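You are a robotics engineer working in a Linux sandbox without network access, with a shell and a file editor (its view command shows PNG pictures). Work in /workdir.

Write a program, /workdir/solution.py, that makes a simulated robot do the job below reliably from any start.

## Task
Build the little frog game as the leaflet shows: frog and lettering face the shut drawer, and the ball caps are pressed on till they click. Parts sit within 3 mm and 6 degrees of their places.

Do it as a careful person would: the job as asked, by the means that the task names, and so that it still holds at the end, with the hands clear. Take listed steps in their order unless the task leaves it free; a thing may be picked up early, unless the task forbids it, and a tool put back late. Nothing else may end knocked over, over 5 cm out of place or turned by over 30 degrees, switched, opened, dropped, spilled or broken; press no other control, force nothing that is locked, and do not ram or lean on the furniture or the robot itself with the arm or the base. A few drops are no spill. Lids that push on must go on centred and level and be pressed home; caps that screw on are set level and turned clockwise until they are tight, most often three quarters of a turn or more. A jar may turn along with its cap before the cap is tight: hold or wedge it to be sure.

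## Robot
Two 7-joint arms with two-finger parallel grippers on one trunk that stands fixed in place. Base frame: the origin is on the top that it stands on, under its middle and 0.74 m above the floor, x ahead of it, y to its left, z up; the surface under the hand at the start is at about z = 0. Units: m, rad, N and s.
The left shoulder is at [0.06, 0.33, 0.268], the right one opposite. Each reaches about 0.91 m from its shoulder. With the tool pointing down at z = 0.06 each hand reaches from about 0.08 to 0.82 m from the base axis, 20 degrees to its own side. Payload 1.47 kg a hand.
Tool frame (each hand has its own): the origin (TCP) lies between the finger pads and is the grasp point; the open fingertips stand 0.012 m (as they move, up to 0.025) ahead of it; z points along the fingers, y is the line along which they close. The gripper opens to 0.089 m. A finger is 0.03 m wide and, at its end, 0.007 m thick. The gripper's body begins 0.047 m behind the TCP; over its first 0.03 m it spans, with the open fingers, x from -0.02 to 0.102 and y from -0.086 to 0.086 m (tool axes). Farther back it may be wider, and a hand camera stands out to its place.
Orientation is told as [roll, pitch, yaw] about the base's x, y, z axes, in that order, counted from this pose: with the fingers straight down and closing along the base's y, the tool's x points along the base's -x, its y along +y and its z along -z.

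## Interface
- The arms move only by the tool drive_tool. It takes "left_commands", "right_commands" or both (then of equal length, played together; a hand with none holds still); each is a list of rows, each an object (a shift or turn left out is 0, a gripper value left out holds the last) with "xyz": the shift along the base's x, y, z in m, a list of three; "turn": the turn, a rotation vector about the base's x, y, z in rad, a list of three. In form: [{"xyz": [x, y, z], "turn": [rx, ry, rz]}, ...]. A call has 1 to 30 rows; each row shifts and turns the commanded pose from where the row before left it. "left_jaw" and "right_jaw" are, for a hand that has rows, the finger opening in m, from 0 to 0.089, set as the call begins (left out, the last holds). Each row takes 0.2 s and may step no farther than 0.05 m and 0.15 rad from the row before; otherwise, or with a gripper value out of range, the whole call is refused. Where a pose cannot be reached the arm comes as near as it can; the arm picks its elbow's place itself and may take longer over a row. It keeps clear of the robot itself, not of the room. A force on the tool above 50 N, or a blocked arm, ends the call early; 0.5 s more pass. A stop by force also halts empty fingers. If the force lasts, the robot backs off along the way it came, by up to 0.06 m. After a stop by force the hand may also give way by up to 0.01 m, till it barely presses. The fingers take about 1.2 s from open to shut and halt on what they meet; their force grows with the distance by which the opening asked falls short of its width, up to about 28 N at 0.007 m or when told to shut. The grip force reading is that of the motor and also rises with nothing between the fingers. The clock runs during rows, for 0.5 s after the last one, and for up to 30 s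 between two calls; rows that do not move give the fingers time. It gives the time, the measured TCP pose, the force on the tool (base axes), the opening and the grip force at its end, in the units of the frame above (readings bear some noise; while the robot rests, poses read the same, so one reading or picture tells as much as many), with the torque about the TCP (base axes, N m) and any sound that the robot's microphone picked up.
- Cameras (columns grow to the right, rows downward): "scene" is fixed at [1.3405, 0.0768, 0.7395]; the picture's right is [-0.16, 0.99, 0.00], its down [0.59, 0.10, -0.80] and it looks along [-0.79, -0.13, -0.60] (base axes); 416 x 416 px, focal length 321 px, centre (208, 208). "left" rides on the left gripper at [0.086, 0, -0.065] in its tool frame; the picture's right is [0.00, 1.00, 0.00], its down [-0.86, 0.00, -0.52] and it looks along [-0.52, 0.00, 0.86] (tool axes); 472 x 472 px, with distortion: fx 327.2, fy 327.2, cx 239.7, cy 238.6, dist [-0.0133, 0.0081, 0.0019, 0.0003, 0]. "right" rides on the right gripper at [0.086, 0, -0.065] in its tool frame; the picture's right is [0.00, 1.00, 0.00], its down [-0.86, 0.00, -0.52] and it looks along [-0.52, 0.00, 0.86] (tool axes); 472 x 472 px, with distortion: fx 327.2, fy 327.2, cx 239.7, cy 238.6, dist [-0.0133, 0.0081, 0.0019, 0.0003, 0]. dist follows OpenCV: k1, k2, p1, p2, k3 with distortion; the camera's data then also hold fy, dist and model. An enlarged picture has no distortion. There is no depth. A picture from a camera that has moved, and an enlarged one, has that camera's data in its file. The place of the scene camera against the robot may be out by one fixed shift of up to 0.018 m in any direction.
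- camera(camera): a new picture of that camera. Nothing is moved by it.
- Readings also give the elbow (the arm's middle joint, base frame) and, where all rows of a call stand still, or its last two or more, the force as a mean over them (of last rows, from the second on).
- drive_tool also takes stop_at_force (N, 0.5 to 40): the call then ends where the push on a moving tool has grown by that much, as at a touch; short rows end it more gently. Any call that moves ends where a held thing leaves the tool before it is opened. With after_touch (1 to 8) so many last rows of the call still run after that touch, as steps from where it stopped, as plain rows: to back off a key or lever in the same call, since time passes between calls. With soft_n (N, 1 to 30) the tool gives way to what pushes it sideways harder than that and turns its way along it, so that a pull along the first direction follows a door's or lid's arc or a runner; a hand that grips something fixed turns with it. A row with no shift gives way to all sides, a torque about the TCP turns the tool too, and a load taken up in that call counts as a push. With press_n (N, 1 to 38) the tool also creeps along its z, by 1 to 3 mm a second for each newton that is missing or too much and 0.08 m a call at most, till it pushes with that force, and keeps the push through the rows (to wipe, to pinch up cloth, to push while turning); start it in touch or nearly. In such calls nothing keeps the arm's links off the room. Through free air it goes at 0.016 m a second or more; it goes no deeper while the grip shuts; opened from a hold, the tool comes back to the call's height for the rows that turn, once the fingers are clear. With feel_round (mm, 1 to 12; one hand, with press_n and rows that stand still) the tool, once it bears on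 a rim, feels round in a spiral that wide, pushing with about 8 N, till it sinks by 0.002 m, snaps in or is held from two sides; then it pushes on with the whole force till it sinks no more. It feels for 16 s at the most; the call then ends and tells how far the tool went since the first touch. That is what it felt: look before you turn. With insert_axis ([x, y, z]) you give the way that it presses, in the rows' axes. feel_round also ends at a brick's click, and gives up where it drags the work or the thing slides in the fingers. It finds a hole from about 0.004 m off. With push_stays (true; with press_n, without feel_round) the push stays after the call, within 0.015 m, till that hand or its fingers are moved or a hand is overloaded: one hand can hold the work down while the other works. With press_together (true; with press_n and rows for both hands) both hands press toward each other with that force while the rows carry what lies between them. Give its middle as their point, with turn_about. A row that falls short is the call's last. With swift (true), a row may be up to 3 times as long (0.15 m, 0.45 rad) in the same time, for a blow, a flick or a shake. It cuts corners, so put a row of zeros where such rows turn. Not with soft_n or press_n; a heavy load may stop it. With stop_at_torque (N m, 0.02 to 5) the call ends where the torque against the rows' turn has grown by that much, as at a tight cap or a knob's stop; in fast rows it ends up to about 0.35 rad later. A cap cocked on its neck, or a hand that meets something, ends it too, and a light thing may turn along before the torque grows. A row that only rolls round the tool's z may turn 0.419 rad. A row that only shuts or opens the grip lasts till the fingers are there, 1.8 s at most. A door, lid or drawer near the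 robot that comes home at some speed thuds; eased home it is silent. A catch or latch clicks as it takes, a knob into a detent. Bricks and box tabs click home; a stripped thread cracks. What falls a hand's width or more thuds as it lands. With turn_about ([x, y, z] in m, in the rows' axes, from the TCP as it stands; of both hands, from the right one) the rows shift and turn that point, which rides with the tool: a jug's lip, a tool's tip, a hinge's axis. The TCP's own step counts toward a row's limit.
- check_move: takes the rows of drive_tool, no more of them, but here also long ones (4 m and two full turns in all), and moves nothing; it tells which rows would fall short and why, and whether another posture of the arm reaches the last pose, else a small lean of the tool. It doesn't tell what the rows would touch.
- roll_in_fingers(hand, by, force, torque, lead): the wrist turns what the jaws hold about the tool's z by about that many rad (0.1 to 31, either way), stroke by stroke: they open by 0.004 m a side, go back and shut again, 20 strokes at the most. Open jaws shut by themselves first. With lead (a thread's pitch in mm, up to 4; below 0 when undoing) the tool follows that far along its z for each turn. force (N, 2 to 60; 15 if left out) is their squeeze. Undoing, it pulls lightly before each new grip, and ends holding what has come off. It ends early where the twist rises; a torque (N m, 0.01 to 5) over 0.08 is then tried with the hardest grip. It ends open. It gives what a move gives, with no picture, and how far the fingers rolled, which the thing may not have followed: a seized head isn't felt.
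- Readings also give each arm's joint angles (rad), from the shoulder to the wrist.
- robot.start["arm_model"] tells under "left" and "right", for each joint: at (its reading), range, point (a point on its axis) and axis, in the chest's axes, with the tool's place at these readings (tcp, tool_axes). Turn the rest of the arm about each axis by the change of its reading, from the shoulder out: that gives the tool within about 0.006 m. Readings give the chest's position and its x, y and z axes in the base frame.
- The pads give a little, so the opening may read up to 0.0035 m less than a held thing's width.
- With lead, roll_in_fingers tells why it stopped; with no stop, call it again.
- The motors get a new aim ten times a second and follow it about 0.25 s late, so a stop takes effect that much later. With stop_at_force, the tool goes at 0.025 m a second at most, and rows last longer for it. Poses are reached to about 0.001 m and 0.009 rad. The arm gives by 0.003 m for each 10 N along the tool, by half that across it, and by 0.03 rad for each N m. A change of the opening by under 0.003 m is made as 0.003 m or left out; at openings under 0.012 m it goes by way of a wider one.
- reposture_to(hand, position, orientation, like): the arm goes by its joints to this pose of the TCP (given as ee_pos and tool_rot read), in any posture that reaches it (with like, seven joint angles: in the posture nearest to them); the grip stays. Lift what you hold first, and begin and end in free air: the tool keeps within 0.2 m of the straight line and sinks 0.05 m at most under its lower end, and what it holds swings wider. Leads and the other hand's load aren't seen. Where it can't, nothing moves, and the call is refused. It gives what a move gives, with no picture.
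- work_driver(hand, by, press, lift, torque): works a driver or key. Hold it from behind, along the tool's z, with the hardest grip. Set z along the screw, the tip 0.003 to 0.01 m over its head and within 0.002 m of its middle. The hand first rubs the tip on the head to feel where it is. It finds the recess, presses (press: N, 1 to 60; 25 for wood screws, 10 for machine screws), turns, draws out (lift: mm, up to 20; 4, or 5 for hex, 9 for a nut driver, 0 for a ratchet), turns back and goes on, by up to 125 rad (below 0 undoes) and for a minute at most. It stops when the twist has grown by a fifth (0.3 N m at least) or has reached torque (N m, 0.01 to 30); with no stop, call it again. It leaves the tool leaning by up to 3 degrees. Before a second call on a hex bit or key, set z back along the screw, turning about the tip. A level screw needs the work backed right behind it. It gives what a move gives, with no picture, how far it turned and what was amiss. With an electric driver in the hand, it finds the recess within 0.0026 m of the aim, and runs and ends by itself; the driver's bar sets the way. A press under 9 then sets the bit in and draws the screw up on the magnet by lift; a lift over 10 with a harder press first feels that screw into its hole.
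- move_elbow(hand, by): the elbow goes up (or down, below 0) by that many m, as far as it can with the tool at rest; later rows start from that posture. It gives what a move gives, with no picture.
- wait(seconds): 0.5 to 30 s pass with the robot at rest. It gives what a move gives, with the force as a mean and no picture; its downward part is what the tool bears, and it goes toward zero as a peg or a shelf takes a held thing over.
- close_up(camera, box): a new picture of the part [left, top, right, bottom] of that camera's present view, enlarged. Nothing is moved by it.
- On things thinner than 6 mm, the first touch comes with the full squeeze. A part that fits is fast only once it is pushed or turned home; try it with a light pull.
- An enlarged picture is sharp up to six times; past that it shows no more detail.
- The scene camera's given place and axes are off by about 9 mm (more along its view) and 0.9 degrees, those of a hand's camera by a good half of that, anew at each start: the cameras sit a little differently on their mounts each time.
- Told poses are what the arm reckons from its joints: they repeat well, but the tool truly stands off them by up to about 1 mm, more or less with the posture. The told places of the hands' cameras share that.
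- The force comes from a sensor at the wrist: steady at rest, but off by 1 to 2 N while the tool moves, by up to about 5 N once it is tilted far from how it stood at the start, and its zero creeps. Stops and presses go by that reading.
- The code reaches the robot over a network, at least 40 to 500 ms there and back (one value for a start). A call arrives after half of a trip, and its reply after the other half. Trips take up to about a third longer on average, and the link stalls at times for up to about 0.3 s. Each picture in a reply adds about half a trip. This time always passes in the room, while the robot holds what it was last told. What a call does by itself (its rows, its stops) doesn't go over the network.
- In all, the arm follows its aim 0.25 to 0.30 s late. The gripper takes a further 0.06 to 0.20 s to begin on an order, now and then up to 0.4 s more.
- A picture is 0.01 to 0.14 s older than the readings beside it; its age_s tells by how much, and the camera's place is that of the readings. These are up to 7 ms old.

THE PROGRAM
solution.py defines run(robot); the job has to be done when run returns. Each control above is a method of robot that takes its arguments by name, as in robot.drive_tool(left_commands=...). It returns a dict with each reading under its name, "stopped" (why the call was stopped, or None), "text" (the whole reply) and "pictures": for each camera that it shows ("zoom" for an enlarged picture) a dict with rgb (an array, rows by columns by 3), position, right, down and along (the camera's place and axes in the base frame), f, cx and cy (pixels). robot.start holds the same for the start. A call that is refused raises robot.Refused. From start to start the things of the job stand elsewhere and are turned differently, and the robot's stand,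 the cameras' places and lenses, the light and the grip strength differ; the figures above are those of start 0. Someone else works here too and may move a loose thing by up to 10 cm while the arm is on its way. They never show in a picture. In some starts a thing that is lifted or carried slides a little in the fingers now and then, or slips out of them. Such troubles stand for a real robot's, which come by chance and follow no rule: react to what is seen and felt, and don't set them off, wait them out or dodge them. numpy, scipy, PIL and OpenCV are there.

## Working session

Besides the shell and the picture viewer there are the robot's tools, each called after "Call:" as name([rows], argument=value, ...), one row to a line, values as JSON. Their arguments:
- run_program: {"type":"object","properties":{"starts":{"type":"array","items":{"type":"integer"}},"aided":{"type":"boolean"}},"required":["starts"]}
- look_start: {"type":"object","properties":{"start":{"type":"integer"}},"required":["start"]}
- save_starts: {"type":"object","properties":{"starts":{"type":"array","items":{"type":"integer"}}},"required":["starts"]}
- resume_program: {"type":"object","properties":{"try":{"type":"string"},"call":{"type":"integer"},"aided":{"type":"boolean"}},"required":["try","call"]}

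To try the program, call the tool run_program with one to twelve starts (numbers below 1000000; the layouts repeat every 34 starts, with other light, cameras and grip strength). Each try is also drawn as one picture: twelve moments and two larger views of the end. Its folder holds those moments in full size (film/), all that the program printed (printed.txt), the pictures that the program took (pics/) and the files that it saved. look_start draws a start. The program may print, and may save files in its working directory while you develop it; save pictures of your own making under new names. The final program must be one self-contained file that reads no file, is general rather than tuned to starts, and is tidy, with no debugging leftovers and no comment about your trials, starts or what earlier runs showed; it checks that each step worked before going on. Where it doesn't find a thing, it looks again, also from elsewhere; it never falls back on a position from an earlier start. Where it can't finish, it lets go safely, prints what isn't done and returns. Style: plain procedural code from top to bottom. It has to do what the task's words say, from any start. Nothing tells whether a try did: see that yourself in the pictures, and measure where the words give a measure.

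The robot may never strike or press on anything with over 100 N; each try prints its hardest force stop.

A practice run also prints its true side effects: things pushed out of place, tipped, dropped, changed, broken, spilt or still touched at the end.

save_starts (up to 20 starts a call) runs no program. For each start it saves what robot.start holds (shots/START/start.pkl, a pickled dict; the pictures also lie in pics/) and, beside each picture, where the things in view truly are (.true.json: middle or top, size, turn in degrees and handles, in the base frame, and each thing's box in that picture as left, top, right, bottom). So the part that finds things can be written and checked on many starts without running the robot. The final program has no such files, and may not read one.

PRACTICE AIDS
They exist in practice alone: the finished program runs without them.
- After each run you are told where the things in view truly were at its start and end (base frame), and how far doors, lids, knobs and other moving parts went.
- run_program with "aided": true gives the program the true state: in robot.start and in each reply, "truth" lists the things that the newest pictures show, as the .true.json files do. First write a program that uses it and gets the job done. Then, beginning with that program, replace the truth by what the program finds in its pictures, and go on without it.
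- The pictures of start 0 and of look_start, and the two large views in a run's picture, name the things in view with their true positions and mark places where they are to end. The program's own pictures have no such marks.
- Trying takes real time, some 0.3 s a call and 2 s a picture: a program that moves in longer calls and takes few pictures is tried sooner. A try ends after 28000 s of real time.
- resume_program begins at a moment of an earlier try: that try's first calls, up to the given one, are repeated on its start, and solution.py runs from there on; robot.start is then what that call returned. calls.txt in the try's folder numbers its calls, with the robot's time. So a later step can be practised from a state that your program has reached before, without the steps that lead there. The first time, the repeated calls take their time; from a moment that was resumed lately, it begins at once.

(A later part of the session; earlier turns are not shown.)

```bash
cd /workdir; cat src/40_search.py src/60_survey.py
```

```text
# ---------------------------------------------------------------- searching

WORKPLACE = (450.0, -150.0)
MARKS = {'case': 'green', 'drawer': 'wood', 'board rack': 'yellow', 'peg rack': 'blue', 'frog': 'frog', 'wheel': 'red', 'cap': 'red',
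         'bridge': 'blue', 'post': 'black', 'back': 'yellow', 'side': 'yellow'}
UPS = {'cap': [X_AXIS, Z_AXIS], 'post': [X_AXIS, Y_AXIS], 'bridge': [Y_AXIS, -Y_AXIS]}  # what points up in a part at rest, if not its z
LATTICE = [unit(np.array(up, float)) for up in itertools.product((0, 1, -1), repeat=3) if any(up)]


def resting(kind, up):
    """The pose of a thing that rests on the table with that direction up and its middle over the origin."""
    turn = frame(Rotation.align_vectors([Z_AXIS], [up])[0].as_matrix(), (0, 0, 0))
    corners = corners_of(body_of(kind, turn))
    return shift(*-(corners.min(0) + corners.max(0))[:2] / 2, 0 if kind == 'case' else -corners[:, 2].min()) @ turn


def tumbles(kind):
    """What may point up in a part that has fallen, less the directions that look the same."""
    if kind == 'cap':
        return [up for up in LATTICE if up[0] >= 0 and up[1] == 0]
    return [up for up in LATTICE if kind in ('frog', 'side') or tuple(up[:2]) >= (0, 0)]


def turned(poses, yaws=range(0, 360, 12)):
    """Each of the poses, turned about the upright by each of these degrees."""
    return [flat(0, 0, yaw * DEG) @ pose for pose in poses for yaw in yaws]


def centred(body):
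    """The pose of a body moved till its middle is over the origin."""
    return shift(*-extent(body)[0][:2]) @ body['pose']


def footing(points, ground):
    """The height and the colour of what a thing would lie on at each of the points."""
    origin = np.array([*WORKPLACE, 1e6])
    ways = unit(points.reshape(-1, 3) * [1, 1, 0] - origin)
    reach, which = first_hits(origin, ways, ground)
    return np.maximum(0, origin[2] + reach * ways[:, 2]).reshape(points.shape[:-1]), colours_of(ground)[which]


def rectified(view, grid, colours, others):
    """Where a view has a free sight of the points of a level grid, and its masks of the colours there."""
    eye = eye_of(view)
    pixels, ways = project(view, grid), (grid - eye[:3, 3]).reshape(-1, 3)
    bodies = others + view['screens']
    reach, which = first_hits(eye[:3, 3], unit(ways), bodies)
    alike = colours + ['paper'] + (['hole', 'green', 'steel'] if 'black' in colours else [])
    free = (reach > norm(ways, axis=1)) & ~np.isin(colours_of(bodies)[which], alike) & (ways @ eye[:3, 2] > 0)
    free = ndimage.binary_erosion(free.reshape(grid.shape[:2]), border_value=1) & (pixels.min(2) > 0) & (pixels.max(2) < view['size'] - 1)
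    blur = max(0.3, 0.4 * norm(grid[0, 1] - grid[0, 0]) * view['f'] / norm(ways, axis=1).mean())
    masks = {colour: cv2.GaussianBlur(ramp(view['masks'][colour], 0.5, 0.85), (0, 0), blur) for colour in colours}
    return free.astype(np.float32), {colour: free * sample(mask, pixels) for colour, mask in masks.items()}


def out_of_shade(view, others):
    """The view with black counted by how much darker it is than the same surface nearby, so that a black part stands out in any light."""
    light, eye, bodies = np.log(view['rgb'].max(2) + 4), eye_of(view), others + view['screens']
    scaled = lambda image, size: cv2.resize(image, (size, size), interpolation=cv2.INTER_AREA if size < len(image) else cv2.INTER_LINEAR)
    span = view['size'] / view['f'] * eye[2, 3] / max(0.3, -eye[2, 2])
    fine, coarse = int(np.clip(span / 1.5, 60, 236)), int(np.clip(span / 5.5, 11, 200))
    pixels = (np.mgrid[:fine, :fine].reshape(2, -1)[::-1].T + 0.5) * view['size'] / fine - 0.5
    surfaces = np.unique(colours_of(bodies)[first_hits(*rays(view, pixels), bodies)[1]], return_inverse=True)[1].reshape(fine, fine)
    level = np.array(ndimage.median(scaled(light, fine), surfaces, np.arange(surfaces.max() + 1)))[surfaces]
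    shade = cv2.GaussianBlur(ndimage.median_filter(scaled(scaled(light, fine) - level, coarse), 11), (0, 0), 1.5)
    darker = scaled(ndimage.minimum_filter(level, 3), len(light)) + scaled(shade, len(light)) - light
    sharpened = darker + 1.5 * (cv2.GaussianBlur(light, (0, 0), 4) - light).clip(-0.1, 0.1)
    return dict(view, masks=dict(view['masks'], black=(view['masks']['grey'] * np.maximum(0, sharpened + 0.13) / 0.7).astype(np.float32)))


def slopes_of(image):
    """The gradient of an image as complex numbers. Its square tells the run of an edge, whichever side of it is the darker."""
    first, second = np.gradient(ndimage.gaussian_filter(image.astype(np.float32), 0.6))
    return first + 1j * second


def sharp_edges(view, grid, others):
    """The run of the sharp edges that a view shows on a level grid, less those of the known things. Shadows have none."""
    fine, origin = ndimage.zoom(grid, (5 - 4 / len(grid),) * 2 + (1,), order=1), eye_of(view)[:3, 3]
    which = first_hits(origin, unit(fine.reshape(-1, 3) - origin), others + view['screens'])[1].reshape(fine.shape[:2])
    unknown = ndimage.maximum_filter(which, 9) == ndimage.minimum_filter(which, 9)
    slopes = slopes_of(sample(np.log(view['rgb'].mean(2) + 4), project(view, fine))) * unknown
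    runs = ndimage.gaussian_filter((slopes - ndimage.gaussian_filter(slopes, 3)) ** 2, 1.5) * unknown
    return ndimage.gaussian_filter(runs / (abs(runs) + 5e-5), 3)[::5, ::5]


def spots(kind, views, others, count, ground=(), least=0.004):
    """The places on the table, or on the things of the ground, where the views best agree on the colour of this kind of thing."""
    middle, radius = extent(filled(kind, resting(kind, UPS.get(kind, [Z_AXIS])[0])))
    step = 5.0 if radius < 60 else 10.0
    grid = level_grid((*WORKPLACE, min(middle[2], 35)), 600, step)
    grid[..., 2] += footing(grid, ground)[0]
    seen, votes = np.full(grid.shape[:2], 0.4), np.zeros(grid.shape[:2])
    for view in [out_of_shade(view, others) for view in views] if kind == 'post' else views:
        free, masks = rectified(view, grid, [MARKS[kind]], others)
        weight = ramp(-unit(grid - eye_of(view)[:3, 3])[..., 2], 0.3, 0.7)
        seen, votes = seen + free * weight, votes + masks[MARKS[kind]] * weight
    share = ndimage.gaussian_filter((votes / seen) ** 2, 0.4 * radius / step)
    share *= norm(grid[..., :2] - ARM['shoulder'][:2], axis=2) < 900
    peaks = np.argwhere((share == ndimage.maximum_filter(share, int(radius / step) | 1)) & (share > least))
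    return [grid[i, j] for i, j in sorted(peaks, key=lambda peak: -share[tuple(peak)])[:count]]


def correlate(image, shape):
    return cv2.matchTemplate(image.astype(np.float32), shape.astype(np.float32), cv2.TM_CCORR)


def guesses(kind, views, others, near, reach, starts):
    """Slides the thing's picture, in each of the starting poses, over the views; gives (overlap, pose), the best first.

    A post is as dark as the shadows, so its edges count for more than its colour.
    """
    model = filled(kind, starts[0])
    middle, radius = extent(model)
    middle, step = np.r_[near[:2], min(middle[2], corners_of(model)[:, 2].min() + DECK)], radius / 13
    colours = sorted(set(colours_of([model])) & set(views[0]['masks']))
    numbers = np.array([colours.index(colour) if colour in colours else -1 for colour in colours_of([model])])
    sights = []
    for view in views:
        origin = eye_of(view)[:3, 3]
        window = level_grid(middle, 1.15 * radius / max(0.5, unit(origin - middle)[2]), step)
        grid = level_grid(middle, (len(window) // 2 + int(reach / step) + 0.5) * step, step)
        free, masks = rectified(view, grid, colours, others)
        edges = sharp_edges(view, grid, others) * ndimage.maximum_filter(free, 5) if kind == 'post' else None
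        if free.mean() > 0.15:
            sights.append((origin, unit(window.reshape(-1, 3) - origin), len(window), free, masks, np.max(list(masks.values()), 0), edges))
    found = []
    for start in starts if sights else []:
        pose = shift(*middle[:2]) @ start
        common, total, along, length = 0, 1, 0, 1
        for origin, ways, size, free, masks, coloured, edges in sights:
            which = first_hits(origin, ways, [dict(model, pose=pose)])[1].reshape(size, size)
            common += sum(correlate(masks[colour], numbers[which] == k) for k, colour in enumerate(colours))
            total += correlate(0.1 + 0.9 * free, numbers[which] >= 0)
            total += correlate(coloured, ndimage.binary_dilation(which >= 0, iterations=3))
            if kind == 'post':
                rim = slopes_of(which >= 0) ** 2
                along += correlate(edges.real, rim.real) + correlate(edges.imag, rim.imag)
                length += correlate(0.4 + 0.6 * free, abs(rim))
        overlap = 0.8 * common / total + 1.1 * along / length if kind == 'post' else 2 * common / total
        cell = np.array(np.unravel_index(overlap.argmax(), overlap.shape))
        found.append((overlap.max(), shift(*(cell - len(overlap) // 2) * step) @ pose))
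    return sorted(found, key=lambda guess: -guess[0])


def clearest(views, others, middle, radius, count):
    """The views that show a place best."""
    def worth(view):
        sight = eye_of(view)[:3, 3] - middle
        free = rectified(view, level_grid(middle, radius, radius / 4), [], others)[0]
        return free.mean() ** 2 * view['f'] * sight[2] / (sight @ sight)
    worths = np.array([worth(view) for view in views])
    return [views[k] for k in np.argsort(-worths)[:count] if worths[k] >= 0.3 * worths.max()]


def on_table(reach):
    """The leeway of a thing that rests on the table."""
    return reach, reach, 0.2, 0.001, 0.001, 0.2


def clashes(body, others):
    """Whether a part at this pose would cut into the table or into one of the other things."""
    middle, radius = extent(body)
    points = np.vstack([np.zeros((0, 3))] + [carry(other['pose'], SKINS[other['kind']]) for other in others])
    points = points[norm(points - middle, axis=1) < radius]
    points = carry(inv(body['pose']), points[footing(points, others)[1] != 'hole'])
    inside = sum(((points @ piece['planes'][:, :3].T + piece['planes'][:, 3]).max(1) < -3.5).sum() for piece in body['pieces'])
    return inside > 2 or corners_of(body)[:, 2].min() < -4


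def locate(kind, views, others, near, reach, starts=None, fallen=False):
    """The best fit of this kind of thing within reach of a place; its merit joins outline and colours."""
    starts = starts or turned([resting(kind, up) for up in UPS.get(kind, [Z_AXIS])])
    model = filled(kind, starts[0])
    middle, radius = extent(model)
    band, views = max(4, radius / 7), clearest(views, others, np.r_[near[:2], middle[2]], radius, 3)
    views = [out_of_shade(view, others) for view in views] if kind == 'post' else views
    leeway, tries = ((8, 8, 8, 0.3, 0.3, 0.3), 12) if fallen else (on_table(band), 4)

    def fitted(pose, overlap, band):
        body = fit(dict(model, pose=pose), views, others, band, leeway, slack=0.3)
        shown = min(1, sum(match['total'] for match in body['matches']) / 160) if fallen else 1
        return dict(body, overlap=overlap, merit=(overlap + body['score'] * shown) / (4 if fallen and clashes(body, others) else 2))

    best, tried = dict(model, merit=0.0, score=0.0, overlap=0.0), []
    for overlap, pose in guesses(kind, views, others, near, reach, starts):
        if len(tried) == tries or overlap < 0.2 or overlap + 1 < 2 * best['merit']:
            break
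        if all(norm(turn_between(pose, other)) > 0.7 for other in tried):
            tried.append(pose)
            best = max(best, fitted(pose, overlap, band * (1 + fallen)), key=lambda each: each['merit'])
    for pose in turned([centred(best)], (-28, -14, 14, 28)) if fallen and tried and best['score'] < 0.85 else []:
        best = max(best, fitted(shift(*extent(best)[0][:2]) @ pose, best['overlap'], band), key=lambda each: each['merit'])
    return best


# ---------------------------------------------------------------- surveying the table

FREE = (8, 8, 8, 0.02, 0.02, 0.05)
# How far a thing's middle may lie from a spot of its colour.
REACHES = {'case': 130, 'drawer': 80, 'board rack': 90, 'peg rack': 110, 'back': 60, 'side': 60, 'post': 36}
# Where the hand looks over the table from: bearing and distance from the shoulder, and which way it faces from that bearing.
SWEEP = [(-5, 520, -115), (15, 400, -140), (15, 540, -30), (50, 480, 100),
         (75, 430, 40), (35, 560, -60), (30, 330, 170), (-20, 400, 60), (0, 600, 30), (40, 400, -100)]


def upright(x, y, z, heading):
    """The tool pointing down, with its camera looking along the heading."""
    return flat(x, y, heading, z) @ DOWN


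def azimuth(place):
    return np.arctan2(*(place[:2] - ARM['shoulder'][:2])[::-1])


def lookout(place, turn):
    """A pose high up from which the hand's camera sees a place, facing that many degrees from the arm's own way."""
    heading = azimuth(place) + turn * DEG
    return raised(upright(*carry(flat(*place[:2], heading), (-90, 0, 310)), heading), CRUISE)


def sweep_poses():
    return [upright(*carry(flat(*ARM['shoulder'][:2], bearing * DEG), (radius, 0, 400)), (bearing + turn) * DEG)
            for bearing, radius, turn in SWEEP]


def visits(poses):
    """Takes the hand to each of the poses in turn; an empty hand leaves out those that it can't get to."""
    for pose in poses:
        try:
            travel(pose, None if ARM['held'] else 89)
        except Failed:
            if ARM['held']:
                raise
        else:
            yield pose


def close_views(middle, radius):
    """Enlarged views of a place, from three sides and from the scene camera."""
    views = [look('right', middle, radius) for _ in visits(lookout(middle, turn) for turn in (60, 180, 300))]
    return views + [look('scene', middle, radius)]


def calibrate(camera, fits, pose, leeway):
    """Finds how the camera truly sits from fits of the case in single views; gives the case's pose and the worst misfit."""
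    matches = [body['matches'][0] for body in fits]
    mount = MOUNT[camera]
    priors = np.r_[(12, 12, 12) if camera == 'scene' else (4, 4, 8), [0.012] * 3, leeway, ([0.3] * 3 + [0.001] * 3) * len(fits)]

    def errors(values):
        sixes = (values * priors).reshape(-1, 6)
        eyes = [match['view']['told'] @ twist(slop) @ mount @ twist(sixes[0]) for match, slop in zip(matches, sixes[2:])]
        pixels = [misses(match, pose @ twist(sixes[1]), eye) / match['grain'] for match, eye in zip(matches, eyes)]
        return np.concatenate([np.arcsinh(np.concatenate(pixels)), values])

    values = optimize.least_squares(errors, np.zeros(len(priors)), max_nfev=40).x
    sixes = (values * priors).reshape(-1, 6)
    MOUNT[camera] = mount @ twist(sixes[0])
    return pose @ twist(sixes[1]), abs(values[12:]).max()


def best_spot(kind, views, others):
    found = [locate(kind, views, others, spot, REACHES.get(kind, 30)) for spot in spots(kind, views, others, 3)]
    return max(found, key=lambda body: body['merit'], default=dict(merit=0))


def calibrate_hand(case):
    """Looks at the case from all round. Gives the views, or None if they don't agree on its place."""
    views, fits = [], []
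    for turn, aside in ((60, 0), (180, 80), (180, -80), (300, 0)):
        heading = azimuth(case['pose'][:3, 3]) + turn * DEG
        travel(upright(*carry(flat(*case['pose'][:2, 3], heading), (-70, aside, 280)), heading), jaw=89)
        views.append(look())
        if not fits:
            case = locate('case', views, [], case['pose'][:3, 3], 160)
        fits.append(fit(case, views[-1:], [], 20, FREE))
        if fits[-1]['score'] < 0.7:
            return None
    pose, misfit = calibrate('right', fits, case['pose'], (10, 10, 0.15, 0.0005, 0.0005, 0.05))
    if misfit > 5:
        MOUNT['right'] = np.eye(4)
        return None
    WORLD['case'] = body_of('case', flat(*pose[:2, 3], yaw_of(pose)))
    return views


def calibrate_scene():
    case = WORLD['case']
    for zoom in (1.8, 1.05):
        middle, radius = extent(case)
        view = look('scene', middle, zoom * radius)
        seen = case
        if zoom > 1.5:
            seen = locate('case', [view], [], middle, 80)
            seen['pose'] = flat(*seen['pose'][:2, 3], yaw_of(case['pose']))
        seen = fit(seen, [view], others_than('case'), 10, (20, 20, 20, 0.02, 0.02, 0.03))
        if seen['score'] > 0.5:
            calibrate('scene', [seen], case['pose'], [0.01] * 3 + [1e-4] * 3)


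def stereo_points(views):
    """Places of the features that pairs of views share."""
    finder = cv2.SIFT_create(contrastThreshold=0.02)
    features = [finder.detectAndCompute(view['rgb'].mean(2).astype(np.uint8), None) for view in views]
    points = [np.zeros((0, 3))]
    for i, j in itertools.combinations(range(len(views)), 2):
        if min(len(features[i][0]), len(features[j][0])) < 2:
            continue
        pairs = [a for a, b in cv2.BFMatcher().knnMatch(features[i][1], features[j][1], k=2) if a.distance < 0.8 * b.distance]
        first, one = rays(views[i], np.array([features[i][0][a.queryIdx].pt for a in pairs]).reshape(-1, 2))
        second, two = rays(views[j], np.array([features[j][0][a.trainIdx].pt for a in pairs]).reshape(-1, 2))
        across = np.cross(one, two)
        depth = (np.cross(second - first, two) * across).sum(1) / ((across ** 2).sum(1) + 1e-9)
        good = (abs(unit(across) @ (second - first)) < 2.5) & (norm(across, axis=1) > 0.12) & (depth > 100) & (depth < 900)
        points.append((first + one * depth[:, None])[good])
    return np.vstack(points)


def find_leaflet(views):
    """The leaflet is the leaning plane that holds the most features."""
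    points = stereo_points(views)
    points = points[(points[:, 2] > 20) & (points[:, 2] < 270)]
    best = np.zeros(0, bool), None
    for yaw in np.arange(360) * DEG if len(points) else []:
        backs = points @ [-np.sin(yaw), np.cos(yaw), -LEAN]
        near = abs(backs - backs[:, None]) < 4
        if near.sum(1).max() > best[0].sum():
            best = near[near.sum(1).argmax()], yaw
    if best[0].sum() > 50 and np.ptp(points[best[0], 2]) > 100:
        along, back, up = carry(flat(0, 0, -best[1]), points[best[0]]).T
        slope, foot = np.polyfit(along, back - LEAN * up, 1)
        middle = np.quantile(along, [0.01, 0.99]).mean()
        WORLD['leaflet'] = body_of('leaflet', flat(0, 0, best[1]) @ flat(middle, foot + slope * middle, slope))


def find_things(views):
    """Adds what is still unknown and is seen in the views to the world."""
    if 'leaflet' not in WORLD:
        find_leaflet(views)
    for kind in ('drawer', 'board rack', 'peg rack', 'frog'):
        body = best_spot(kind, views, others_than()) if kind not in WORLD else dict(merit=0)
        if body['merit'] > 0.5:
            WORLD[kind] = body_of(kind, body['pose'])
            for part, slot in SLOTS.get(kind, []):
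                WORLD[new_name(part)] = dict(body_of(part, body['pose'] @ slot), base=kind, seat=slot, rack=kind, slot=slot)
    reds = [max((locate(kind, views, others_than(), spot, 20) for kind in ('cap', 'wheel')), key=lambda body: body['merit'])
            for spot in spots('cap', views, others_than(), 6)]
    for body in sorted(reds, key=lambda body: -body['merit']):
        if body['merit'] > 0.5 and new_name(body['kind']) and all(norm(extent(body)[0] - extent(other)[0]) > 22 for other in others_than()):
            WORLD[new_name(body['kind'])] = body_of(body['kind'], body['pose'])


def new_name(kind):
    return next((name for name in PARTS if name.split()[0] == kind and name not in WORLD), None)


def find_case():
    """Finds the case and, by it, how the cameras sit. Gives the hand's views of it."""
    for pose in sweep_poses()[:5]:
        case = best_spot('case', [look('scene'), look()], others_than())
        views = calibrate_hand(case) if case['merit'] > 0.4 else None
        if views:
            calibrate_scene()
            return views
        travel(pose)
    raise Failed('the case was not found')


def survey():
    park_left_arm()
    views = find_case()
    for count, _ in enumerate(visits(sweep_poses()), 1):
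        views.append(look())
        place_lens()
        if count >= 4 and count % 2 == 0:
            find_things(views)
            if all(name in WORLD for name in PARTS + ['leaflet']):
                return
    missing = [name for name in PARTS if name not in WORLD]
    if missing:
        raise Failed('not found: ' + ', '.join(missing))


def ground_for(name):
    """The things that a part may come to lie on."""
    return [WORLD[base] for base in ('case', 'drawer', 'peg rack', 'board rack') if base != name]


def examine(name, spot):
    """Looks closely at a place for a part that may lie there any way up, or as it last stood."""
    kind, reach = WORLD[name]['kind'], REACHES.get(WORLD[name]['kind'], 25)
    height, colour = footing(spot, ground_for(name))
    depths = (0, 12) if kind == 'cap' and colour == 'hole' else (0,)
    rests = [shift(z=height - depth) @ resting(kind, up) for depth in depths for up in UPS.get(kind, []) + tumbles(kind)]
    starts = turned(rests, range(0, 360, 15)) + [centred(WORLD[name])]
    return locate(kind, close_views(spot, extent(WORLD[name])[1] + reach + 10), others_than(name), spot, reach, starts, fallen=True)


def shun(name):
    """Counts a part as lost, and has the next search pass over the place where it was thought to be."""
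    if name in PARTS[1:] and not WORLD[name].get('base'):
        WORLD[name].update(lost=True, shunned=[extent(WORLD[name])[0]])


def stays_put(name):
    """Looks for a thing that wasn't seen; tells whether it is where it was after all."""
    middle = extent(WORLD[name])[0]
    find_again(name)
    return norm(extent(WORLD[name])[0] - middle) < 5


def find_again(name):
    """Looks for a thing that isn't where it was: round its last place first, then all over the table."""
    kind, near = WORLD[name]['kind'], extent(WORLD[name])[0] * [1, 1, 0]
    others, views, best = others_than(name, *contents(name)), [], dict(merit=0, score=0)
    tried = WORLD[name].pop('shunned', [])
    for _ in visits([lookout(near, turn) for turn in (120, 240, 40)] + [raised(pose, CRUISE) for pose in sweep_poses()]):
        views += [look()] + ([look('scene', near, 330)] if len(views) < 3 else [])
        if name in PARTS[1:]:
            fresh = [spot for spot in spots(kind, views, others, 12, ground_for(name), 0.03)
                     if all(norm((spot - old)[:2]) > 20 for old in tried)]
            tried += fresh[:1]
            body = examine(name, fresh[0]) if fresh else dict(merit=0)
        else:
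            body = best_spot(kind, views, others)
        best = max(best, body, key=lambda each: each['merit'])
        early = len(views) < 7  # a doubtful find is taken only once there is no better one
        if best['merit'] > (0.62 if early else 0.52) and best['score'] > (0.55 if early else 0.4):
            WORLD[name].update(base=None, lost=False, searches=0)
            move_base(name, best['pose'])
            return
    WORLD[name].update(lost=name in PARTS, searches=WORLD[name].get('searches', 0) + 1)
    raise Failed(f'the {name} was not found again')
```

```bash
cd /workdir; cat dev/lg.sh; ls runs/050_start503 | head -30; dev/lg.sh 50.503 130 240 | cut -c1-220 | head -130
```

```text
#!/bin/bash
# lg.sh RUN.START from to : log lines between two calls, shortened
d=$(ls -d /workdir/runs/$(printf %03d ${1%.*})_start${1#*.})
awk -v a=$2 -v b=$3 '{ if (match($0,/^ +#[0-9]+/)) { n=substr($1,2)+0 } if (n>=a && n<=b) print }' $d/log.txt | grep -v "^ *#[0-9]* [0-9]*s drive 1  \[" | sed "s/'stop_at_force'/sf/; s/'right_jaw'/jaw/; s/ (right hand)//; s/the force on the tool changed.*/FORCE/; s/; the commanded.*//; s/  */ /g; s/\[ /[/g" | grep -v "${4:-ZZZZ}" | cut -c1-170
calls.txt
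film
film.png
log.txt
pics
printed.txt
s_again141.pkl
s_again232.pkl
s_again31.pkl
s_again383.pkl
s_again386.pkl
s_again476.pkl
s_bridge1.pkl
s_bridge2.pkl
s_drawer.pkl
s_frog.pkl
s_post1.pkl
s_post2.pkl
solution.py
v_001.pkl
v_002.pkl
v_003.pkl
v_004.pkl
v_005.pkl
v_006.pkl
v_007.pkl
v_008.pkl
v_009.pkl
v_010.pkl
v_011.pkl
 #130 340s drive 4 {sf: 15} [501.1 -93. 150.7] F [-0.5 0. -0.1] w 20.1 j [-0.3 -1.9] 
 #131 view 37 right
 * refit case right 0.93 173 [-0.1 0.2 -0.2 0.1 -0. 0. ]
 * seat post 1 1 0.9 119 [-0.5 -0.3 -0. 0.1 -0. 0.1]
=== STATE post2 call 131
 * grasp post 2 -0.0 [0. 0. 40.9 127.3 -127.3 0. ] 26 None
 #132 350s drive 14 {jaw: 0.026} [332.5 198.4 239.8] F [-0.3 -0.3 0. ] w 26.0 j [-0.2 0.3] 
 #133 356s drive 3 {sf: 10, jaw: 0.026} [331.3 198.1 126.9] F [-0.3 0. 0.5] w 26.0 j [-0.2 0.2] 
 #134 view 38 right
 * refit peg rack right 0.97 145 [-0.1 0.3 -0.5 0. 0. 0. ]
 * confirm post 2 0.95 [0. -0.4 -0. 0.1 0. -0. ]
 #135 360s drive 3 {sf: 5} [331.8 197.9 56.3] F [-0.4 0.1 0.4] w 26.0 j [-0.2 0.2] 
 #136 361s drive 2 {jaw: 0.0} [331.8 197.9 56.3] F [-0.4 0. 0.5] w 12.1 j [-0.2 0.2] 
 #138 364s drive 1 {sf: 15} [331.7 198.1 80.9] F [-0.2 -0.3 -0.2] w 12.1 j [-0.2 0.2] 
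 #139 366s drive 18 [384.2 157.3 163.4] F [-0.2 -0.1 0.2] w 0.0 j [-0.3 0.4] stopped in row 4: the held thing left the tool
 * TROUBLE the hand was stopped in row 4: the held thing left the tool
 #140 367s drive 2 {jaw: 0.0} [384. 157.6 163.4] F [-0.2 0.1 0.3] w 0.0 j [-0.3 0.4] 
 * AGAIN post 2
=== STATE again141 call 141
 #142 370s drive 8 {jaw: 0.089} [474.1 151.6 310.6] F [-0.3 0.2 -0.1] w 88.7 j [-0.3 0.8] 
 #143 view 39 right
 #144 view 40 scene
 #145 376s drive 23 {jaw: 0.089} [313.1 -412.7 309.6] F [-0.4 -0.3 0. ] w 88.7 j [-0.5 2.2] 
 #146 377s move_ 0 {'hand': 'right', 'by': 0.3} [313.7 -413. 309.7] F [-0.5 0.2 0.1] w 88.7 j [-0.2 1.9] 
 #147 view 41 right
 #148 384s drive 30 {jaw: 0.089} [449.6 -337.8 310.2] F [-0.3 -0.2 -0.3] w 88.7 j [-0.4 0.1] 
 #149 385s move_ 0 {'hand': 'right', 'by': 0.3} [449.3 -337.8 310. ] F [-0.5 -0.2 -0.1] w 88.7 j [-0.4 0.1] 
 #150 view 42 right
 #151 389s drive 16 {jaw: 0.089} [315.5 -257.5 309.9] F [0. 0. 0.] w 88.7 j [-0.5 -1.4] 
 #152 390s move_ 0 {'hand': 'right', 'by': 0.3} [315.8 -257.2 309.6] F [-0.3 -0.1 0.1] w 88.7 j [-0.1 -1.7] 
 #153 view 43 right
 #154 view 44 scene
 * AGAIN examined [360. -335. 6.] 0.27 0.33
 #155 397s drive 18 {jaw: 0.089} [343.6 237.4 310.5] F [-0.1 0. 0.1] w 88.7 j [0.3 -0.8] 
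 #156 view 45 right
 #157 view 46 scene
 #158 406s drive 30 {jaw: 0.089} [68.8 -220.5 309.6] F [0. 0.2 0.3] w 88.7 j [0.3 -0. ] 
 #159 407s drive 1 {jaw: 0.089} [64.3 -228.1 309.9] F [0.1 0. 0.1] w 88.7 j [0.2 0.1] 
 #160 408s move_ 0 {'hand': 'right', 'by': 0.3} [64.5 -228.1 309.8] F [-0.4 -0.2 0.1] w 88.7 j [0.2 0.4] 
 #161 409s drive 1 {sf: 10, jaw: 0.089} [62.9 -229.4 309.6] F [-0.5 0.2 -0.3] w 88.7 j [0.2 0.4] 
 #162 410s move_ 0 {'hand': 'right', 'by': 0.3} [63. -229.3 309.7] F [-0.4 0.2 -0.2] w 88.7 j [0.2 0.4] 
 #163 411s drive 1 {jaw: 0.089} [63. -229.3 309.7] F [-0.5 0.4 -0.2] w 88.7 j [0.2 0.4] 
 #164 412s move_ 0 {'hand': 'right', 'by': 0.3} [63. -229.3 309.7] F [-0.3 0.4 -0.2] w 88.7 j [0.2 0.4] 
 #165 413s drive 1 {sf: 10, jaw: 0.089} [63. -229.3 309.7] F [-0.3 0.3 -0.1] w 88.7 j [0.2 0.4] 
 #166 414s move_ 0 {'hand': 'right', 'by': 0.3} [63. -229.3 309.7] F [-0.5 0.4 -0.2] w 88.7 j [0.2 0.4] 
 #167 416s drive 1 {jaw: 0.089} [63. -229.3 309.7] F [-0.5 0.2 -0.2] w 88.7 j [0.2 0.4] 
 #168 416s move_ 0 {'hand': 'right', 'by': 0.3} [63. -229.3 309.7] F [-0.3 0.3 -0.2] w 88.7 j [0.2 0.4] 
 #169 417s drive 1 {sf: 10, jaw: 0.089} [63. -229.3 309.7] F [-0.4 0.4 0. ] w 88.7 j [0.2 0.4] 
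 #170 418s move_ 0 {'hand': 'right', 'by': 0.3} [63. -229.3 309.7] F [-0.4 0.3 -0.2] w 88.7 j [0.2 0.4] 
 #171 425s drive 29 {jaw: 0.089} [-103.8 -268.9 309.7] F [-0.3 -0.2 0.3] w 88.7 j [0.4 -0.7] 
 #172 427s move_ 0 {'hand': 'right', 'by': 0.3} [-103.4 -268.6 309.8] F [-0.1 -0.2 0.1] w 88.7 j [0.1 -0.2] 
 #173 view 47 right
 #174 436s drive 30 {jaw: 0.089} [-34.6 -352.6 326.7] F [-0.7 0.1 0.1] w 88.7 j [-0.1 0.1] 
 #175 439s drive 14 {jaw: 0.089} [-21. -369.6 326.8] F [-0.4 0. -0.2] w 88.7 j [0. 1.1] 
 #176 440s move_ 0 {'hand': 'right', 'by': 0.3} [-21.1 -369.6 326.8] F [-0.4 0.2 -0.3] w 88.7 j [0. 1.1] 
 #177 441s drive 7 {sf: 10, jaw: 0.089} [-21.1 -369.6 326.8] F [-0.4 0.1 -0.3] w 88.7 j [0. 1.1] 
 #178 442s move_ 0 {'hand': 'right', 'by': 0.3} [-21.1 -369.6 326.8] F [-0.5 0.2 -0.4] w 88.7 j [0. 1.1] 
 #179 444s drive 30 {jaw: 0.089} [-19.7 -371.2 325.9] F [-0.4 -0.1 -0.1] w 88.7 j [0. 1.] 
 #180 448s drive 14 {jaw: 0.089} [-14.3 -378.4 320.5] F [-0.2 0.3 0.1] w 88.7 j [0.2 0.1] 
 #181 449s move_ 0 {'hand': 'right', 'by': 0.3} [-14.2 -378.4 320.7] F [-0.3 0.4 0.2] w 88.7 j [0.2 0.1] 
 #182 450s drive 21 {sf: 10, jaw: 0.089} [-13.2 -378.2 320.6] F [0.1 0.1 0.2] w 88.7 j [0.1 0.1] 
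 #183 451s move_ 0 {'hand': 'right', 'by': 0.3} [-13.3 -378.2 320.6] F [0. 0.2 0.1] w 88.7 j [0.1 0.1] 
 #184 453s drive 28 {jaw: 0.089} [-13.4 -378.6 319.6] F [-0.4 0.1 0.3] w 88.7 j [0.2 0.1] 
 #185 454s move_ 0 {'hand': 'right', 'by': 0.3} [-13.4 -378.5 319.6] F [-0.3 0. 0.2] w 88.7 j [0.2 0.1] 
 #186 454s drive 21 {sf: 10, jaw: 0.089} [-13.4 -378.5 319.6] F [-0.1 0.2 0.1] w 88.7 j [0.2 0.1] 
 #187 456s move_ 0 {'hand': 'right', 'by': 0.3} [-13.4 -378.5 319.6] F [0. 0.1 0. ] w 88.7 j [0.2 0.1] 
 #188 view 48 scene
 * AGAIN examined [-20. -300. 6.] 0.38 0.61
 #189 464s drive 30 {jaw: 0.089} [186.2 -550.4 315.8] F [-0.2 -0.1 0.2] w 88.7 j [0. -0.4] 
 #190 466s drive 10 {jaw: 0.089} [150.6 -370.8 314.8] F [-0.4 0.1 -0.1] w 88.7 j [-0. -0.7] 
 #191 469s move_ 0 {'hand': 'right', 'by': 0.3} [151. -370.9 314.9] F [-0.4 -0.2 0. ] w 88.7 j [-0.3 -2.8] 
 #192 488s drive 12 {sf: 10, jaw: 0.089} [374.2 30.8 311.6] F [0. 0. -0.1] w 88.7 j [-1.1 -3.1] stopped in row 12: the arm was blocked
 #193 489s move_ 0 {'hand': 'right', 'by': 0.3} [374.2 30.8 311.7] F [-0.3 -0.2 -0.2] w 88.7 j [-1.1 -3.1] 
 #194 496s drive 30 {jaw: 0.089} [386.5 52.2 311.7] F [-0.5 0.2 0.1] w 88.7 j [-1.5 0.2] 
 #195 502s drive 22 {jaw: 0.089} [395.2 67.2 311.6] F [-0.6 0.2 -0.1] w 88.7 j [-1.9 2.6] 
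 #196 503s move_ 0 {'hand': 'right', 'by': 0.3} [396.2 67.1 311.8] F [-0.3 -0.1 0.2] w 88.7 j [-1.9 2.6] 
 #197 506s repos 0 {'hand': 'right'} [394.8 68. 311.2] F [-0.3 -0.1 0. ] w 88.7 j [-0. 2.3] 
 #198 view 49 right
 #199 509s drive 8 {jaw: 0.089} [649.9 -58.3 311.7] F [-0.4 0.2 -0.1] w 88.7 j [-0.1 2. ] 
 #200 view 50 right
 #201 514s drive 17 {jaw: 0.089} [599.3 -2.4 309.1] F [-0.3 0.3 0.4] w 88.7 j [0.2 0.1] 
 #202 view 51 right
 #203 518s drive 17 {jaw: 0.089} [572.1 69.6 308.6] F [-0.3 0.1 -0.6] w 88.7 j [0.5 -1.9] 
 #204 view 52 right
 #205 view 53 scene
 * AGAIN examined [675. 45. 6.] 0.27 0.28
 #206 526s drive 23 {jaw: 0.089} [577.4 -376.6 400.7] F [-0.6 0.1 -0.1] w 88.7 j [0.2 -1.1] 
 #207 view 54 right
 #208 532s drive 18 {jaw: 0.089} [187.9 176.9 311.1] F [-0.2 0.2 -0.2] w 88.7 j [0.6 2. ] 
 #209 view 55 right
 #210 540s drive 30 {jaw: 0.089} [262.2 17.8 310.8] F [-0.4 0.1 -0.1] w 88.7 j [0.2 -1.4] 
 #211 544s drive 15 {jaw: 0.089} [32.9 190.9 310.2] F [-0.3 -0.1 -0.2] w 88.7 j [0.4 -1.9] 
 #212 view 56 right
 #213 view 57 scene
 * AGAIN examined [115. 230. 6.] 0.24 0.7
 #214 556s drive 30 {jaw: 0.089} [412. -118.8 377.3] F [-0.5 0.2 -0.4] w 88.7 j [0. -1.1] 
 #215 558s drive 9 {jaw: 0.089} [445.8 -226.7 400.6] F [-0.4 0.3 -0.2] w 88.7 j [-0.1 -0.7] 
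 #216 view 58 right
 #217 565s drive 22 {jaw: 0.089} [410.7 -35.4 310.9] F [-0.3 0.2 0. ] w 88.7 j [0.3 1.9] 
 #218 view 59 right
 #219 569s drive 17 {jaw: 0.089} [437.3 118. 310.1] F [-0.6 0. -0.1] w 88.7 j [0.5 0.1] 
 #220 570s move_ 0 {'hand': 'right', 'by': 0.3} [437.2 117.8 310.4] F [-0.4 -0.2 -0.1] w 88.7 j [0.5 0.1] 
 #221 view 60 right
 #222 575s drive 17 {jaw: 0.089} [291.8 65.2 310.8] F [-0.5 -0.4 0.1] w 88.7 j [0.7 -2. ] 
 #223 view 61 right
 #224 view 62 scene
 * AGAIN examined [380. 50. 6.] 0.42 0.54
 #225 582s drive 10 {jaw: 0.089} [582.2 -192. 400.2] F [-0.5 -0.1 0.4] w 88.7 j [0.3 -2.6] 
 #226 view 63 right
 #227 590s drive 30 {jaw: 0.089} [400.7 199.2 331. ] F [-0.5 -0.1 0.1] w 88.7 j [0.1 1. ] 
 #228 593s drive 9 {jaw: 0.089} [289.7 276.9 311. ] F [-0.1 0. 0.1] w 88.7 j [0. 2.] 
 #229 view 64 right
 #230 598s drive 17 {jaw: 0.089} [214.3 290.3 309.4] F [-0.3 -0.1 -0.3] w 88.7 j [0.3 0.1] 
 #231 view 65 right
 #232 view 66 scene
 * AGAIN examined [225. 340. 6.] 0.55 0.75
 * AGAIN found post 2 [239.5 337.1 5.5 100.6 -43.6 101.6] moved [-144.2 178.5]
 * TROUBLE there is no way to move the post 2
 * AGAIN post 2
=== STATE again232 call 232
 #233 611s drive 8 {jaw: 0.089} [301. 252.2 310.7] F [-0.2 -0.2 -0.2] w 88.7 j [0.2 1. ] 
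 #234 view 67 right
 #235 view 68 scene
 #236 616s drive 22 {jaw: 0.089} [632. -30.2 310. ] F [-0.3 0.5 -0.1] w 88.7 j [-0.2 1.9] 
 #237 view 69 right
 #238 619s drive 23 {jaw: 0.089} [635.6 -5. 310.2] F [0.2 0.4 -0.2] w 88.7 j [-0.1 1.3] 
 #239 619s drive 11 {sf: 10, jaw: 0.089} [635.4 -3.6 309. ] F [-0.1 -0.2 0.1] w 88.7 j [-0.1 1.3] 
 #240 621s drive 17 {jaw: 0.089} [629.9 12.5 308.8] F [-0.1 0.2 -0.1] w 88.7 j [0. 0.8] 
```

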